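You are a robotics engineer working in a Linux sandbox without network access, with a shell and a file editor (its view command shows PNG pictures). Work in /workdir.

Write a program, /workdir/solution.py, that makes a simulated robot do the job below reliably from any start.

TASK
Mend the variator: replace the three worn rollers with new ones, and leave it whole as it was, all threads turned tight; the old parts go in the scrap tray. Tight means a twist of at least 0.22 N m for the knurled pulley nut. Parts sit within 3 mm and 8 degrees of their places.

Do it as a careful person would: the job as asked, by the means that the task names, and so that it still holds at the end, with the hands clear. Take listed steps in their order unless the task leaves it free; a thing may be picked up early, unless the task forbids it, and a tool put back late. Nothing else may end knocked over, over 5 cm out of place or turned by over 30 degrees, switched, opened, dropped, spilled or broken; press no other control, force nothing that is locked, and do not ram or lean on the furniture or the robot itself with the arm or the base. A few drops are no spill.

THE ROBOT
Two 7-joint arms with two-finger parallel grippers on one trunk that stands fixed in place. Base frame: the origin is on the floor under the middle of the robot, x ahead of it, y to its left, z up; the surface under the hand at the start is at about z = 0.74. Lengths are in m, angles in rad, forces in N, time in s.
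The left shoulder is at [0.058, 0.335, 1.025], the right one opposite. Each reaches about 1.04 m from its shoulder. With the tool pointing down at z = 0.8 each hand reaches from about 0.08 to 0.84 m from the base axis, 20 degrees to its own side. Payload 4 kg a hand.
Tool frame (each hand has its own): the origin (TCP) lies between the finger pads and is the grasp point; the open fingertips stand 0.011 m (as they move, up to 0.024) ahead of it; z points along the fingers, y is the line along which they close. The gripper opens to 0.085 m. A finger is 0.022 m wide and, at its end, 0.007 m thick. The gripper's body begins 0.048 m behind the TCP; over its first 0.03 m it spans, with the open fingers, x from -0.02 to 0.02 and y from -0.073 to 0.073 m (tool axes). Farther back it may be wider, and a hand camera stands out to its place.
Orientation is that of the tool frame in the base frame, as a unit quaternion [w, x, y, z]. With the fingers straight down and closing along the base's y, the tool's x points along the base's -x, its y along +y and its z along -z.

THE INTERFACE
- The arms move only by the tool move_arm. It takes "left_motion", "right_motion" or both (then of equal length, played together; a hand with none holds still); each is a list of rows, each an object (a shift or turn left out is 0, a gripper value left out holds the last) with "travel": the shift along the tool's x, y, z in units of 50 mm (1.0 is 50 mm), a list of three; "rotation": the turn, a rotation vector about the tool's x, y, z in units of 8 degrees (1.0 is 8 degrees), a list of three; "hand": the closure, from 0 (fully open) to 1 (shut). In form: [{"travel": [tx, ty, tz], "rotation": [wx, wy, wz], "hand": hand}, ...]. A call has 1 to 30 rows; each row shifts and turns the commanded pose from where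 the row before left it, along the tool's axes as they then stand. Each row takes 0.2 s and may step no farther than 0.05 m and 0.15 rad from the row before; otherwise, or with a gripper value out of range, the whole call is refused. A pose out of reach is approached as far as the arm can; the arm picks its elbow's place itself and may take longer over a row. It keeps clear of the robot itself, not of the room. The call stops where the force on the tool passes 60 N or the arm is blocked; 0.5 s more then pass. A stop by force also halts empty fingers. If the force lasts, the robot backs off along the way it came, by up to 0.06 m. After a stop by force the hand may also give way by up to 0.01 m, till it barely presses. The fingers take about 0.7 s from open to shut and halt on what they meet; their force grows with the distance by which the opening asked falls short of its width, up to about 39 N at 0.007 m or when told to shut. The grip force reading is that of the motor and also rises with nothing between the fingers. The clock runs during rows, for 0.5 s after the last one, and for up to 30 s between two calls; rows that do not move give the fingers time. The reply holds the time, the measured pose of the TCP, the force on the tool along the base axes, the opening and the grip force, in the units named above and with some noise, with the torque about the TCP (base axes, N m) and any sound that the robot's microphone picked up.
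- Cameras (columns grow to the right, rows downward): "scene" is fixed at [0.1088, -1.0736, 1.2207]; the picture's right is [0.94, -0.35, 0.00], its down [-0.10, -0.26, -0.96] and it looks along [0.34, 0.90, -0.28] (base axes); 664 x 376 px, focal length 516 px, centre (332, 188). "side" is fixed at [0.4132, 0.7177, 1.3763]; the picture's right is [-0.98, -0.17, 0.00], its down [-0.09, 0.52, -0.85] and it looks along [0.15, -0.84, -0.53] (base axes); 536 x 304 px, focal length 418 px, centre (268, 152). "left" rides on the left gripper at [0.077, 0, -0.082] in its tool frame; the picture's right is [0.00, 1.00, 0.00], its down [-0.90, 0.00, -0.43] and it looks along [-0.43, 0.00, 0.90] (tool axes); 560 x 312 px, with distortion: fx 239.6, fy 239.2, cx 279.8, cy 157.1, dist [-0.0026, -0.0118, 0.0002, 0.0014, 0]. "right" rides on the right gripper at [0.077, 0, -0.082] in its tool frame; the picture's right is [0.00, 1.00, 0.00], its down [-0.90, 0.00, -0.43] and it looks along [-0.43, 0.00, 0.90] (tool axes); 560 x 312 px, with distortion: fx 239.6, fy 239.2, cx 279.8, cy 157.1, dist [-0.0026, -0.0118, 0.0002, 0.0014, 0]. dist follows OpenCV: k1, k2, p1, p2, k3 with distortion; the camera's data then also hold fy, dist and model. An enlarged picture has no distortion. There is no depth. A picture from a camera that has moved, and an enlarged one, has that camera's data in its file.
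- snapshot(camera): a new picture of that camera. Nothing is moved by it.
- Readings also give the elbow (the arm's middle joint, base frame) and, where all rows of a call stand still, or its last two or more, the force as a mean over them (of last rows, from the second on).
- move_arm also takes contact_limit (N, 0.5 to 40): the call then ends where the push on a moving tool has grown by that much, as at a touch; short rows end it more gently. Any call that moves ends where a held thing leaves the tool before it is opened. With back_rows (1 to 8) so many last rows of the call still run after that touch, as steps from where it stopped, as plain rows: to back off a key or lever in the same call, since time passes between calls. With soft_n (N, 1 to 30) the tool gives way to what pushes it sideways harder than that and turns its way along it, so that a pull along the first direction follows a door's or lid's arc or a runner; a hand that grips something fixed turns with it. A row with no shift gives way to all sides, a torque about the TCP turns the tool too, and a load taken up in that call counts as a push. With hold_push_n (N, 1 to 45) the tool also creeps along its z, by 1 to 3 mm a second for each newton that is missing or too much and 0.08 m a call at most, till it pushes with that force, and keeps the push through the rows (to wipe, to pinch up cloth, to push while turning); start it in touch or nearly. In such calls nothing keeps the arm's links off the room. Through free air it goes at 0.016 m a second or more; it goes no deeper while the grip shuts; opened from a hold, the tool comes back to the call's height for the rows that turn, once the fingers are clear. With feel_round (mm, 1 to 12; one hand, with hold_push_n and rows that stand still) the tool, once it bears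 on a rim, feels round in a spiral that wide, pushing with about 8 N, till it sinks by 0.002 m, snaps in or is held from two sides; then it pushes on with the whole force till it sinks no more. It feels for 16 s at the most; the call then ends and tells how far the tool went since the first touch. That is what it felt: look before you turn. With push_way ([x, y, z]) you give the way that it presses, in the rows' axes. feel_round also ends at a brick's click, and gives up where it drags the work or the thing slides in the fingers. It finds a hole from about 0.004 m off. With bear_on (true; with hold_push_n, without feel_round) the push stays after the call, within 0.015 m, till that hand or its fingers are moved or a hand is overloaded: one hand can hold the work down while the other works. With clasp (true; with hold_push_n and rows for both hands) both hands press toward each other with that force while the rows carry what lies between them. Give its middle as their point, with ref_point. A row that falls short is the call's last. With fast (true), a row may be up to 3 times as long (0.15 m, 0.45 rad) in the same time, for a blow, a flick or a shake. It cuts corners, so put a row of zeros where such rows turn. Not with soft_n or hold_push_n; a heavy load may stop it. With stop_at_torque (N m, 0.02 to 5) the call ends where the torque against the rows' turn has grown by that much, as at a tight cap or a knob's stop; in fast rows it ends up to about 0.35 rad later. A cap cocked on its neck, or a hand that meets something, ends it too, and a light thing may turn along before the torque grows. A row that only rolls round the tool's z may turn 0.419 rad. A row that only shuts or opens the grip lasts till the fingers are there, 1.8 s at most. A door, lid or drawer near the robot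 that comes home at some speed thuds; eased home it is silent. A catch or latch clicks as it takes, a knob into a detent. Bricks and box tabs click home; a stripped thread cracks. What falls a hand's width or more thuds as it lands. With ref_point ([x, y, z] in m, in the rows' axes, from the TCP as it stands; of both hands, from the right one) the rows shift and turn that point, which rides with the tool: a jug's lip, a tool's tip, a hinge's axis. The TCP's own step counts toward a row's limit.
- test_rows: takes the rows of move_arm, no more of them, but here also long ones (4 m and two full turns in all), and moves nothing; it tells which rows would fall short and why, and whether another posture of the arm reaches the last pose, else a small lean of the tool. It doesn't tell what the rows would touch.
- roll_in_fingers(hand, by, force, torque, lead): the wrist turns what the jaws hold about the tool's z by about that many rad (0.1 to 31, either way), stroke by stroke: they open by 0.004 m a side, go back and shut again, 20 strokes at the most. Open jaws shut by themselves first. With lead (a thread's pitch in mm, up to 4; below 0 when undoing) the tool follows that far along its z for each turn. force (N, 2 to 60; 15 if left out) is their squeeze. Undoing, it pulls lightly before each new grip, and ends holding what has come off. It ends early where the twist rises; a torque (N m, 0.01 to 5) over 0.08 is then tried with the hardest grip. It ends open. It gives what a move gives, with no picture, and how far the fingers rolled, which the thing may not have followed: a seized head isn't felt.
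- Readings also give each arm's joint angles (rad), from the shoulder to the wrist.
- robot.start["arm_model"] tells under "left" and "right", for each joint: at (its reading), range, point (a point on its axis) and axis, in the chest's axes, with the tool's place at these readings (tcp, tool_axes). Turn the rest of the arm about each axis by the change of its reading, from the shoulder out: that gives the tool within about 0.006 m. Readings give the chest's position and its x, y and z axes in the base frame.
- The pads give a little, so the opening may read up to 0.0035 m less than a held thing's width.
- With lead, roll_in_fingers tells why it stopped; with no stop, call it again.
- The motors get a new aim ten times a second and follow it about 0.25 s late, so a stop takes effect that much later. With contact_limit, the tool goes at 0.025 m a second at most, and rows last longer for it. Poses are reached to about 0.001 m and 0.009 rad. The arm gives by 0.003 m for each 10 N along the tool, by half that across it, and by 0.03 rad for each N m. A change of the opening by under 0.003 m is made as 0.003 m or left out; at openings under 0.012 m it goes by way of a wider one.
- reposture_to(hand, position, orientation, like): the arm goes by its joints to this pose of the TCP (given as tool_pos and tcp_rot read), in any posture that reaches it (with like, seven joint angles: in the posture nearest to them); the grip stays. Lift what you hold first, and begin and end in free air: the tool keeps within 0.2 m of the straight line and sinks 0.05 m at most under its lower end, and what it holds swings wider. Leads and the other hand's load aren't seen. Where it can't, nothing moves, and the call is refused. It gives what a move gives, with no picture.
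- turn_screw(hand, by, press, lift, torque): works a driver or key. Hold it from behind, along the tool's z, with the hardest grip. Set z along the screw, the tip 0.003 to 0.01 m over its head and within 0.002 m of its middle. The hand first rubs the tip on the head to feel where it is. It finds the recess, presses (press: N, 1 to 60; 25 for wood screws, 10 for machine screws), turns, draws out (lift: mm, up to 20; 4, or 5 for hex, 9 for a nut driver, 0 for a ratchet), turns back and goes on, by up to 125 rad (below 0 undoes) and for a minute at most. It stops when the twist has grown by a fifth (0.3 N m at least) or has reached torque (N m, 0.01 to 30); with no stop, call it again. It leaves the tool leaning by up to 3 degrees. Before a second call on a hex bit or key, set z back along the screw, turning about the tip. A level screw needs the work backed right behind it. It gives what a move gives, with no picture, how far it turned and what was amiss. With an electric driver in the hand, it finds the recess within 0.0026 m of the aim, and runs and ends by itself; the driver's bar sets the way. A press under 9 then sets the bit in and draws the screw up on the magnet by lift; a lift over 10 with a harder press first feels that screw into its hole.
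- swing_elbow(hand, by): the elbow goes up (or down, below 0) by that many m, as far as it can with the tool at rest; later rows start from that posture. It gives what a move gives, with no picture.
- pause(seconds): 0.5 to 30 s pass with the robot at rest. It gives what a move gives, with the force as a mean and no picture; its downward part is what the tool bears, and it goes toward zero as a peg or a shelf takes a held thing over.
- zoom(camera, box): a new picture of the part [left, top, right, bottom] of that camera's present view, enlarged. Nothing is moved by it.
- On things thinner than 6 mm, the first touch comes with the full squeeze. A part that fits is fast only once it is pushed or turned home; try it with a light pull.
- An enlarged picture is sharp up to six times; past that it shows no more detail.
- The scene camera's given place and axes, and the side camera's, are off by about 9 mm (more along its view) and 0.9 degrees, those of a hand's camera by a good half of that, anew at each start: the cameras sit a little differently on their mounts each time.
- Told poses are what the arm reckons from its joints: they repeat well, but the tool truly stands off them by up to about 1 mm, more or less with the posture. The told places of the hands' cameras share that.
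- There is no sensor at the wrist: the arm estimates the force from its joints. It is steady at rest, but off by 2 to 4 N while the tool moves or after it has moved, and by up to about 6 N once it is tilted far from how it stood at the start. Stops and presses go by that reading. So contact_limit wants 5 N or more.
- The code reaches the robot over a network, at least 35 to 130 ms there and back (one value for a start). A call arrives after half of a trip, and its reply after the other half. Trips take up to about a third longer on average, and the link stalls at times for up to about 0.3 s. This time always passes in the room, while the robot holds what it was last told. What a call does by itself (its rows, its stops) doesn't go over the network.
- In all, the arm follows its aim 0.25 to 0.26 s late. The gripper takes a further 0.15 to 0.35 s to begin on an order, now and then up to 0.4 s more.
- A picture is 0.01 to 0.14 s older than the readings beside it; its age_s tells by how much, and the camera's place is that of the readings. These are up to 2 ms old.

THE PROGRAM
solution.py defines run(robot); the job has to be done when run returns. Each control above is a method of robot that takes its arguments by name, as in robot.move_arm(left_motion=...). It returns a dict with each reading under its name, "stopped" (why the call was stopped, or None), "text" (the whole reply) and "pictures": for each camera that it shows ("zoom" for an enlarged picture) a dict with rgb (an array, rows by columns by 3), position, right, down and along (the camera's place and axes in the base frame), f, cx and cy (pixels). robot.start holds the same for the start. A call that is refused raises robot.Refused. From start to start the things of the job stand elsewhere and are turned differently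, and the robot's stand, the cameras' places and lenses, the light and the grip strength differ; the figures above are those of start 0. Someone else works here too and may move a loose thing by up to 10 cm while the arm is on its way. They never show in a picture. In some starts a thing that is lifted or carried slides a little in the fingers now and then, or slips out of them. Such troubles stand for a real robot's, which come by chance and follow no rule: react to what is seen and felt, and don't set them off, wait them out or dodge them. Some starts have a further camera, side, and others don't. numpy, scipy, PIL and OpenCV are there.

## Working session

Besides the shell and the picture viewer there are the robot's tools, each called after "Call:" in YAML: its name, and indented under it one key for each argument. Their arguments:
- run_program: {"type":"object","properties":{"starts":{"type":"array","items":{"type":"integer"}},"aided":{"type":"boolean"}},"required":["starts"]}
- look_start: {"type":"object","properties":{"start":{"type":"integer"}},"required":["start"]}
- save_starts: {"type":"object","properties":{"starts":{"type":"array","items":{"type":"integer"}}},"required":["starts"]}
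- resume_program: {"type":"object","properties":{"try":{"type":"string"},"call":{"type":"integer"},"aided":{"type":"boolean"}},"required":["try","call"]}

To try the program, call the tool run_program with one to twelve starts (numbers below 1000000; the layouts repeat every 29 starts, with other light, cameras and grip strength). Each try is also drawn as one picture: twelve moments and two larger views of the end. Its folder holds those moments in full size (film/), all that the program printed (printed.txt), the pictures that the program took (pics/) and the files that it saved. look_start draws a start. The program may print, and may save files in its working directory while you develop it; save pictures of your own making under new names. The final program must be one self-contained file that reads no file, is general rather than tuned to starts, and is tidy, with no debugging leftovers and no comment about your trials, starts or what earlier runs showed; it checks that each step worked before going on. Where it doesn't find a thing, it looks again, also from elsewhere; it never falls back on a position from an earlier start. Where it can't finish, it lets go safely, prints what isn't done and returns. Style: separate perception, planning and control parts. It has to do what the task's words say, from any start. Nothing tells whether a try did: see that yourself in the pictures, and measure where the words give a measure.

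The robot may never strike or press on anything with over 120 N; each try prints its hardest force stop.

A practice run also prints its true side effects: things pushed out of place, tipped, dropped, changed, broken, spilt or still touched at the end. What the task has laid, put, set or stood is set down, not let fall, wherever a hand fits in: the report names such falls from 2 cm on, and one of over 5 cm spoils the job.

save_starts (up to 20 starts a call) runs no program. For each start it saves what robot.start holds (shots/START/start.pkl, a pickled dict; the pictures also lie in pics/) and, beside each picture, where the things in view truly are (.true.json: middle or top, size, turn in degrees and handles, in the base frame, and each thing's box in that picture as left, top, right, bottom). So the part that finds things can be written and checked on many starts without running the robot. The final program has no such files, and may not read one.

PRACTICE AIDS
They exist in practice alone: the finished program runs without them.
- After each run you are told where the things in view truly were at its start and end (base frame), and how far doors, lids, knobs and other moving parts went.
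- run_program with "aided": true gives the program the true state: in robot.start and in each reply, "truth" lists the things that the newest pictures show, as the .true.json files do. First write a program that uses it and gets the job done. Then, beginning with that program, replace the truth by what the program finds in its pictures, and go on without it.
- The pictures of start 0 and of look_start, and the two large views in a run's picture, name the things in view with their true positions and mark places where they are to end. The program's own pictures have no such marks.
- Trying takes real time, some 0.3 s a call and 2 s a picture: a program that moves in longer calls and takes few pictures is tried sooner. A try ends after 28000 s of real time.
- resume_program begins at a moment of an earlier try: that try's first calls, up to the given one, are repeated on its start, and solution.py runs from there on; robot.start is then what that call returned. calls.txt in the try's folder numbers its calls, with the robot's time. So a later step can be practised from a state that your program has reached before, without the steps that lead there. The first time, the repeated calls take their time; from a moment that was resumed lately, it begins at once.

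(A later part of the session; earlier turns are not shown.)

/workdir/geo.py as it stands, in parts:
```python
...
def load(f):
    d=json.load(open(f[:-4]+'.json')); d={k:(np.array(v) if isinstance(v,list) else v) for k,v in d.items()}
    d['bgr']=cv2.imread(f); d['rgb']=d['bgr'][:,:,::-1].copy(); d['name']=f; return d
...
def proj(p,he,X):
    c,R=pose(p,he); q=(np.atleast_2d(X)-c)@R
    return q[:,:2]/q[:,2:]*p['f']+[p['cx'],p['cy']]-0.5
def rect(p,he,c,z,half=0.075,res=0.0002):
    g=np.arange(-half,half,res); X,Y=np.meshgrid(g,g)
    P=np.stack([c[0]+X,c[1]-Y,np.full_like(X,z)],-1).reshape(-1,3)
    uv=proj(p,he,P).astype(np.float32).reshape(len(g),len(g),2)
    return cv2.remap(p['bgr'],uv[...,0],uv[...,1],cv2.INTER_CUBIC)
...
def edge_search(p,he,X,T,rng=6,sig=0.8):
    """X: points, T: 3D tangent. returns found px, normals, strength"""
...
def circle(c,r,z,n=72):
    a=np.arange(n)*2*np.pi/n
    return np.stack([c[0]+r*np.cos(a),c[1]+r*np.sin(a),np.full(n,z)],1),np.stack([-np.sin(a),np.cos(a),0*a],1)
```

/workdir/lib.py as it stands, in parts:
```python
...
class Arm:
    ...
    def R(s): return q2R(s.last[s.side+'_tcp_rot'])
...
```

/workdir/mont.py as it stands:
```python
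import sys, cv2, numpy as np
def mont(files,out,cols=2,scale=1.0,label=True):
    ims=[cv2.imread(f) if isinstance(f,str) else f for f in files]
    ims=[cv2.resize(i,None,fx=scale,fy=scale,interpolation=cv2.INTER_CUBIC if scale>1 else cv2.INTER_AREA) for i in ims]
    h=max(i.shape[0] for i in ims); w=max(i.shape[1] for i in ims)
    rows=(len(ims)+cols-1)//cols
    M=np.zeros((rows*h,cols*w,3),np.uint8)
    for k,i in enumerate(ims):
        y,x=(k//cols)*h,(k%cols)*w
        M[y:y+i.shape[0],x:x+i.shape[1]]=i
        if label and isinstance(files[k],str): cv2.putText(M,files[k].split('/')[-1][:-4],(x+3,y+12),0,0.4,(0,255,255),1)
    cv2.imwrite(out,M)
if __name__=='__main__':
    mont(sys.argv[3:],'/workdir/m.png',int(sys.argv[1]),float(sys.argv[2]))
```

Call:
resume_program:
  try: "009_start0"
  call: 134
  aided: true

```text
start 0: the program ran to its end; ended at 446 s after 37 calls; force stops 0; side effects: none; picture: runs/010_start0/film.png
truly, at the start (base frame, m): blue roller middle [0.551, 0.081, 0.751], turned 71.0 degrees; blue roller middle [0.798, -0.014, 0.751], turned 172.0 degrees; yellow roller middle [0.66, 0.098, 0.801], turned 90.0 degrees; blue roller middle [0.418, -0.157, 0.751], turned -13.0 degrees; yellow roller middle [0.627, 0.041, 0.801], turned -150.0 degrees; ramp plate middle [0.661, 0.06, 0.822], turned -90.0 degrees; knurled pulley nut middle [0.66, 0.06, 0.838], turned -90.0 degrees; worn roller middle [0.66, 0.022, 0.801], turned -90.0 degrees; worn roller middle [0.627, 0.079, 0.801], turned 150.0 degrees; scrap tray top [0.696, -0.126, 0.744], turned -94.0 degrees; roller cradle middle [0.59, -0.16, 0.745], turned -90.0 degrees; roller cradle middle [0.73, 0.28, 0.745], turned -90.0 degrees; scrap tray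 middle [0.696, -0.126, 0.754], turned -94.0 degrees; roller cradle middle [0.78, -0.16, 0.745], turned -90.0 degrees
truly, at the end (base frame, m): blue roller middle [0.551, 0.081, 0.751], turned 71.0 degrees; yellow roller middle [0.693, 0.041, 0.801], turned -30.0 degrees; blue roller middle [0.798, -0.014, 0.751], turned 172.0 degrees; yellow roller middle [0.661, 0.098, 0.801], turned 90.0 degrees; blue roller middle [0.418, -0.157, 0.751], turned -13.0 degrees; yellow roller middle [0.627, 0.041, 0.801], turned -150.0 degrees; ramp plate middle [0.661, 0.06, 0.822], turned -90.0 degrees; knurled pulley nut middle [0.539, 0.219, 0.747], turned 11.0 degrees; worn roller middle [0.661, 0.022, 0.801], turned -90.0 degrees; worn roller middle [0.693, 0.079, 0.801], turned 30.0 degrees; worn roller middle [0.627, 0.078, 0.801], turned 150.0 degrees; scrap tray top [0.696, -0.126, 0.744], turned -94.0 degrees; scrap tray middle [0.696, -0.126, 0.754], turned -94.0 degrees; roller cradle middle [0.73, 0.28, 0.745], turned -90.0 degrees; roller cradle middle [0.59, -0.16, 0.745], turned -90.0 degrees; leaflet middle [0.937, 0.047, 0.873], turned -86.0 degrees
at 405.5 [0.6605, 0.0603, 0.8624] [0.6, -0.7, 1.1] [0.15, 0.14, 0.01] 0.0448 -0.433 None
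   t 418.1 p [0.6606, 0.0598, 0.8622] F [0.3, -0.2, 0.2] T [0.05, 0.12, 0.02] w 0.0192 g 0.0 the twist at the wrist rose to the torque asked for
     ['fingers rolled: 0.297', 'strokes: 2', 'stopped: the twist at the wrist rose to the torque asked for']
[0.389, 1.002, -0.086, 0.833, 0.073, 1.306, -0.134]
     TRUE knurled pulley nut [0.539, 0.219, 0.747] 11.0 0
grip 421.2 [0.6607, 0.0597, 0.8566] [1.3, 0.9, 1.4] [-0.07, 0.31, 0.04] 0.0112 -0.138 None
+ 422.2 [0.6607, 0.0597, 0.8566] [0.9, 0.8, 0.9] [-0.12, 0.11, 0.44] 0.0112 -0.136 None
[0.0, 0.987, -0.16, 0.003]
+ 423.2 [0.6607, 0.0597, 0.8566] [0.9, 0.6, 0.8] [-0.05, 0.1, 0.48] 0.0112 -0.131 None
[0.0, 0.987, -0.162, 0.003]
+ 424.1 [0.6607, 0.0597, 0.8566] [0.4, 1.0, 1.3] [-0.23, 0.14, 0.51] 0.0112 -0.122 None
[0.0, 0.986, -0.168, 0.003]
+ 425.1 [0.6608, 0.0597, 0.8566] [0.9, 0.5, 0.8] [-0.16, 0.15, 0.53] 0.0112 -0.113 None
[-0.001, 0.985, -0.172, 0.002]
+ 426.1 [0.6608, 0.0596, 0.8566] [1.0, -0.2, 0.5] [-0.18, 0.27, 0.39] 0.0112 -0.099 None
[-0.001, 0.984, -0.18, 0.002]
+ 427.0 [0.6608, 0.0596, 0.8566] [1.1, -0.3, 1.4] [-0.18, 0.15, 0.38] 0.0112 -0.091 None
[-0.001, 0.983, -0.184, 0.002]
+ 428.0 [0.6608, 0.0596, 0.8566] [0.6, -0.7, 2.2] [0.04, 0.31, 0.21] 0.0116 -0.084 None
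[-0.001, 0.982, -0.188, 0.002]
+ 429.0 [0.6608, 0.0596, 0.8566] [0.9, -1.3, 0.9] [0.13, 0.29, 0.22] 0.0116 -0.075 None
[-0.001, 0.981, -0.193, 0.002]
     TRUE knurled pulley nut [0.539, 0.219, 0.747] 11.0 0
- 0.26 -0.073
- -0.12 -0.075
- -0.22 -0.079
- -0.21 -0.091
- -0.08 -0.103
- -0.2 -0.11
- -0.15 -0.122
- -0.21 -0.129
- -0.11 -0.141
- -0.2 -0.147
- -0.15 -0.159
- -0.17 -0.162
- -0.26 -0.173
- -0.28 -0.182
- -0.14 -0.192
- -0.32 -0.201
- -0.25 -0.209
- -0.27 -0.216
     TRUE knurled pulley nut [0.539, 0.219, 0.747] 11.0 0
```

```bash
cd /workdir; ls runs/010_start0/film runs/010_start0/pics | head -40 | tr '\n' ' '; sed -n '100,140p' runs/010_start0/calls.txt | tr '\n' ';'; echo; sed -n '100,140p' runs/009_start0/calls.txt | tr '\n' ';'; P=runs/009_start0/pics; python3 mont.py 3 0.9 $(ls $P/*.png | head -11| sed -n '1,4p;6,10p')
```

```text
runs/010_start0/film: 00_342s.png 01_342s.png 02_360s.png 03_360s.png 04_381s.png 05_381s.png 06_405s.png 07_405s.png 08_427s.png 09_427s.png 10_446s.png 11_446s.png  runs/010_start0/pics: 161_zoom.json 161_zoom.png 174_zoom.json 174_zoom.png 193_zoom.json 193_zoom.png 100 354.3 s move_arm;101 356.0 s move_arm;102 357.5 s move_arm;103 357.6 s zoom;104 359.2 s move_arm;105 360.0 s move_arm;106 360.1 s zoom;107 363.5 s move_arm;108 363.5 s zoom;109 364.7 s move_arm;110 366.2 s move_arm;111 366.2 s zoom;112 368.8 s move_arm;113 369.7 s move_arm;114 369.8 s zoom;115 372.0 s move_arm;116 372.8 s move_arm;117 373.6 s move_arm;118 374.7 s move_arm;119 376.0 s move_arm;120 376.1 s zoom;121 377.7 s move_arm;122 378.4 s move_arm;123 378.5 s zoom;124 381.1 s move_arm;125 381.1 s zoom;126 385.3 s move_arm;127 385.4 s zoom;128 388.1 s move_arm;129 388.1 s zoom;130 390.7 s move_arm;131 390.8 s zoom;132 393.3 s move_arm;133 393.4 s zoom;134 396.1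 s move_arm;135 397.2 s pause;136 399.4 s move_arm;137 404.8 s move_arm;138 405.5 s move_arm;139 418.1 s roll_in_fingers;140 418.1 s zoom;
100 354.3 s move_arm;101 356.0 s move_arm;102 357.5 s move_arm;103 357.6 s zoom;104 359.2 s move_arm;105 360.0 s move_arm;106 360.1 s zoom;107 363.5 s move_arm;108 363.5 s zoom;109 364.7 s move_arm;110 366.2 s move_arm;111 366.2 s zoom;112 368.8 s move_arm;113 369.7 s move_arm;114 369.8 s zoom;115 372.0 s move_arm;116 372.8 s move_arm;117 373.6 s move_arm;118 374.7 s move_arm;119 376.0 s move_arm;120 376.1 s zoom;121 377.9 s move_arm;122 378.6 s move_arm;123 378.7 s zoom;124 380.5 s move_arm;125 380.6 s zoom;126 384.8 s move_arm;127 384.9 s zoom;128 387.4 s move_arm;129 387.5 s zoom;130 390.1 s move_arm;131 390.1 s zoom;132 392.7 s move_arm;133 392.7 s zoom;134 395.3 s move_arm;135 395.4 s zoom;
```

View /workdir/m.png

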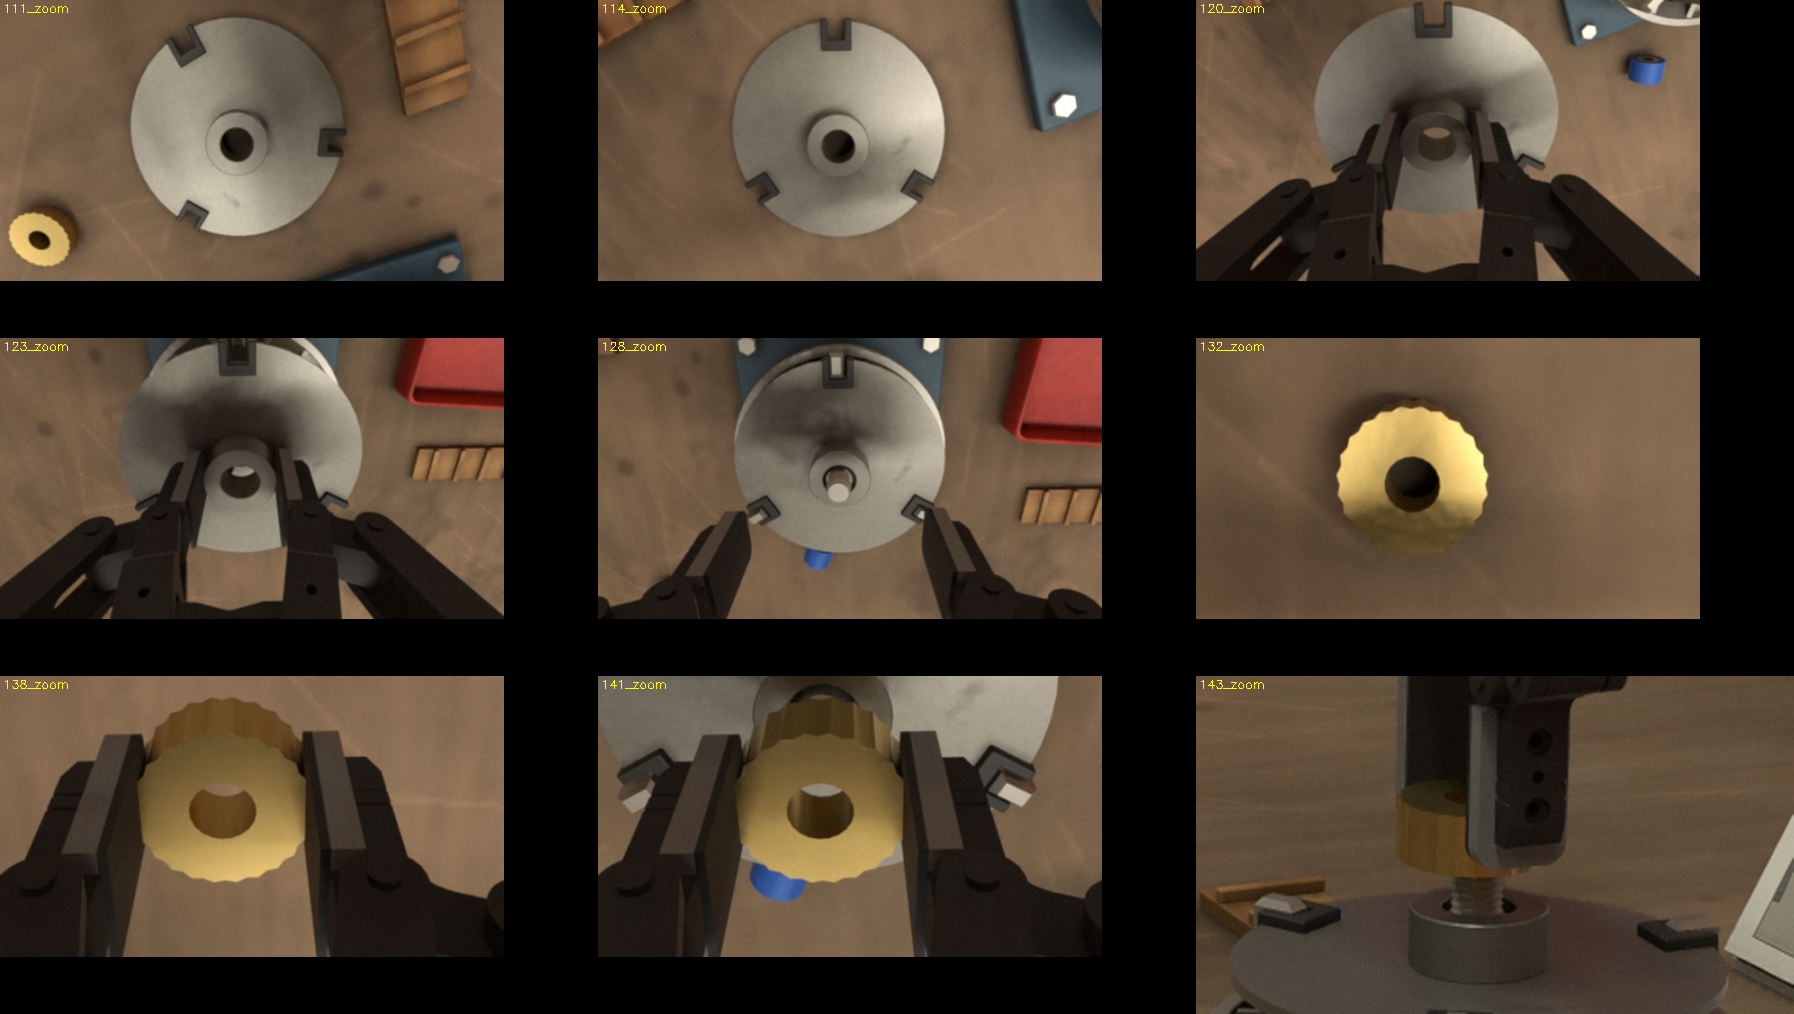

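```bash
cd /workdir; cat > g3.py <<'EOF'
from geo import *
from mont import mont
np.set_printoptions(precision=4,suppress=True,linewidth=170)
x=np.load('he0.npy'); he=x[:6].copy(); he[:3]+=0.0033*np.array([0,0.43,-0.903])
D='runs/009_start0/pics/'
def fit(P,circ,c,free):
    x=np.r_[c,np.ravel(circ)]
    for rng in (8,5,3,3):
        obs=[]
        for p in P:
            for j in range(len(circ)):
                X,T=circle(x[:2],x[2+2*j],x[3+2*j],72); obs.append((p,j)+edge_search(p,he,X,T,rng))
        def res(x):
            out=[(((proj(p,he,circle(x[:2],x[2+2*j],x[3+2*j],72)[0])-f)*n).sum(1))[ok] for p,j,f,n,ok in obs]
            return np.r_[np.concatenate(out),(x[3::2]-np.array(circ)[:,1])*(10 if free else 1e5)]
        q=least_squares(res,x,x_scale=0.001,loss='cauchy',f_scale=0.5); x=q.x
    print(x,np.median(abs(q.fun))); return x
P=[load(D+f) for f in ('111_zoom.png','114_zoom.png')]
xp=fit(P,[(0.056,0.743),(0.015,0.757),(0.0083,0.757)],[0.6275,0.23],True)
pn=load(D+'132_zoom.png')
xn=fit([pn],[(0.0165,0.754),(0.006,0.754)],[0.5005,0.219],False)
def grid(im,half,res,st=10):
    n=im.shape[0]
    for k in np.arange(-80,81,st):
        i=int(round((k*1e-3+half)/res))
        if not 0<=i<n: continue
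        for j in range(0,n,6):
            im[j,i]=(0,255,0); im[i,j]=(0,255,0)
        cv2.putText(im,str(k),(i+2,10),0,0.35,(0,255,255)); cv2.putText(im,str(-k),(0,i-2),0,0.35,(0,255,255))
    return im
a=np.radians(-22)
pc=load(D+'128_zoom.png'); po=load('runs/007_start0/pics/065_zoom.png')
ims=[grid(rect(pc,he,[0.6605+0.05,0.06],0.820,0.015,0.00005),0.015,0.00005,2),
     grid(rect(po,he,[0.6605-0.06,0.06+0.06],0.750,0.015,0.00005),0.015,0.00005,2),
     grid(rect(pn,he,xn[:2],0.754,0.021,0.00007),0.021,0.00007,2)]
mont(ims,'m.png',3,1.0)
EOF
python3 g3.py
```

```text
[0.6272 0.2304 0.0585 0.7397 0.0158 0.7552 0.0086 0.7544] 0.393987106807477
[0.5011 0.2205 0.017  0.754  0.0063 0.754 ] 0.11899334601293216
```

View /workdir/m.png

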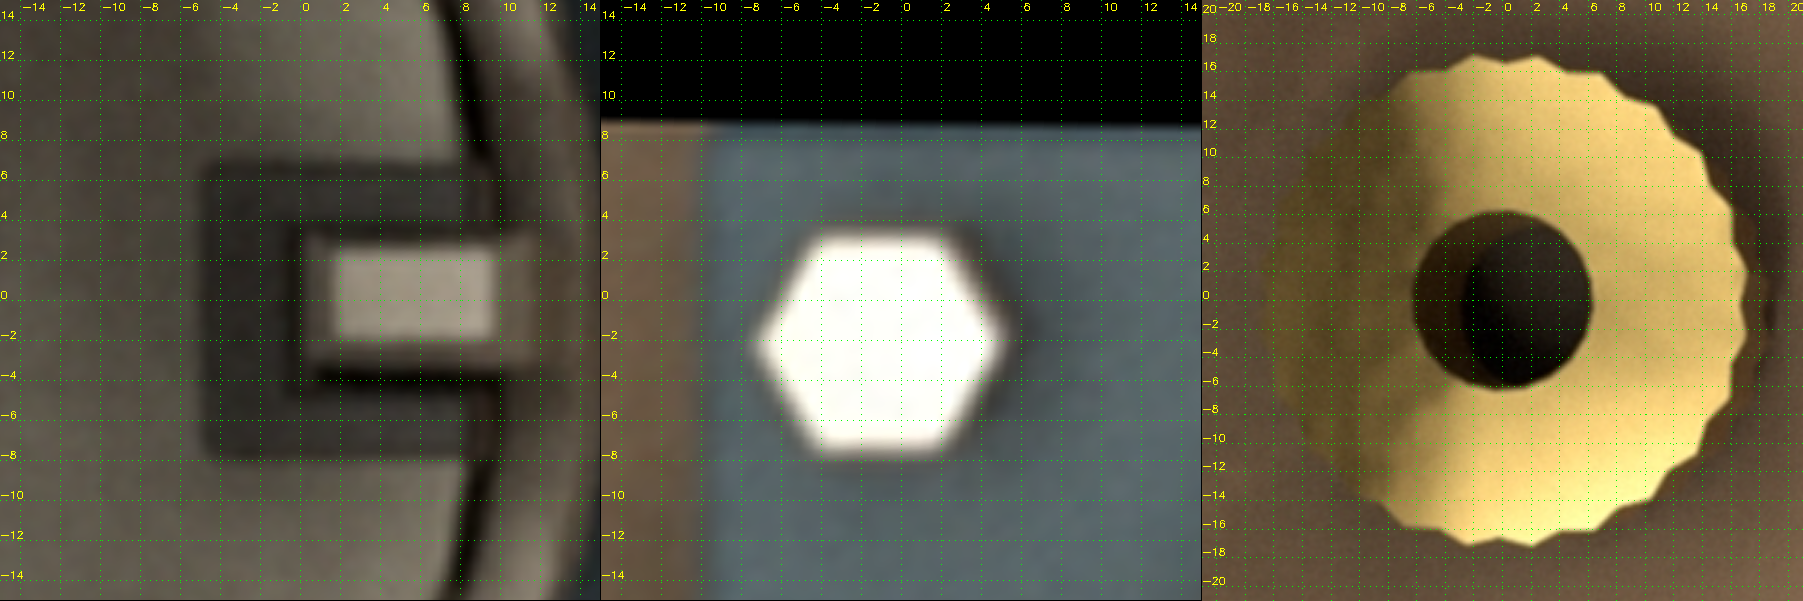

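```bash
cd /workdir
cat > c1.py <<'EOF'
import pickle, json, numpy as np, cv2
np.set_printoptions(precision=2,suppress=True,linewidth=170)
from scipy.spatial.transform import Rotation as Rot
S={}; mounts=[]; tabs=[]
for s in range(29):
    d=pickle.load(open(f'shots/{s}/start.pkl','rb'))
    for cam in ('left','right'):
        p=d['pictures'][cam]; im=cv2.GaussianBlur(p['rgb'].astype(np.float32),(0,0),0.8)
        q=d[cam+'_tcp_rot']; R=Rot.from_quat([*q[1:],q[0]]).as_matrix()
        mounts.append(np.r_[R.T@(p['position']-d[cam+'_tool_pos'])*1000,R.T@p['along']*100,p['f'],p['cx'],p['cy'],np.array(p['dist'][:2])*100,p['rgb'].shape[:2]])
        tab=np.median(im[10:120,150:410].reshape(-1,3),0); tabs.append(tab)
        l=np.log((im+4)/(tab+4)); F=np.dstack([l[...,0]-l[...,1],l[...,2]-l[...,1],l[...,1]])
        t=json.load(open(f'shots/{s}/pics/000_{cam}.true.json'))['things']
        S.setdefault('table',[]).append(F[10:120:9,150:410:9].reshape(-1,3))
        for th in t:
            if 'box' in th and th['name'] in('blue roller','scrap tray','roller cradle','knurled pulley nut','ramp plate'):
                b=th['box']; cx,cy=(b[0]+b[2])//2,(b[1]+b[3])//2; w,h=max(1,(b[2]-b[0])//4),max(1,(b[3]-b[1])//4)
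                if cy<185 and 20<cx<540: S.setdefault(th['name'],[]).append(F[cy-h:cy+h,cx-w:cx+w].reshape(-1,3))
                if th['name']=='ramp plate':
                    sub=F[max(0,b[1]-30):b[1]+10,max(0,b[0]-30):b[2]+30].reshape(-1,3); S.setdefault('teal',[]).append(sub[sub[:,0]<-0.4])
m=np.array(mounts); print(m.min(0),'\n',m.max(0)); print(np.min(tabs,0),np.max(tabs,0))
for k,v in S.items():
    v=np.concatenate(v); print(k,len(v)); print(np.percentile(v,[2,15,50,85,98],axis=0).T)
EOF
python3 c1.py
```

```text
[ 74.9   -1.59 -82.1  -43.39  -0.16  90.1  239.6  279.8  157.1   -0.26  -1.18 312.   560.  ] 
 [ 78.8    1.41 -81.   -42.78   0.22  90.39 239.6  279.8  157.1   -0.26  -1.18 312.   560.  ]
[95.15 79.91 58.35] [164.5  137.96 111.54]
table 21866
[[-0.02 -0.01 -0.    0.01  0.02]
 [-0.02 -0.01  0.    0.01  0.03]
 [-0.25 -0.1  -0.    0.07  0.14]]
blue roller 6196
[[-0.76 -0.7  -0.61 -0.45 -0.02]
 [ 0.05  0.68  0.76  0.8   0.83]
 [-0.76 -0.42 -0.13  0.03  0.15]]
teal 58920
[[-0.51 -0.48 -0.46 -0.43 -0.4 ]
 [ 0.32  0.34  0.35  0.36  0.53]
 [-0.76 -0.56 -0.32 -0.21 -0.12]]
roller cradle 17768
[[ 0.05  0.07  0.09  0.12  0.15]
 [-0.3  -0.23 -0.2  -0.17 -0.1 ]
 [-0.32 -0.11  0.04  0.13  0.2 ]]
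scrap tray 11044
[[ 0.66  0.75  0.86  0.92  0.96]
 [ 0.05  0.08  0.1   0.13  0.15]
 [-0.95 -0.76 -0.64 -0.51 -0.38]]
ramp plate 6148
[[-0.15 -0.13 -0.11  0.03  0.07]
 [-0.39 -0.31  0.1   0.12  0.14]
 [-0.75 -0.42 -0.11  0.01  0.13]]
knurled pulley nut 560
[[-0.11 -0.06  0.03  0.04  0.06]
 [-0.42 -0.35 -0.31 -0.01  0.11]
 [-0.5  -0.22  0.05  0.13  0.2 ]]
```

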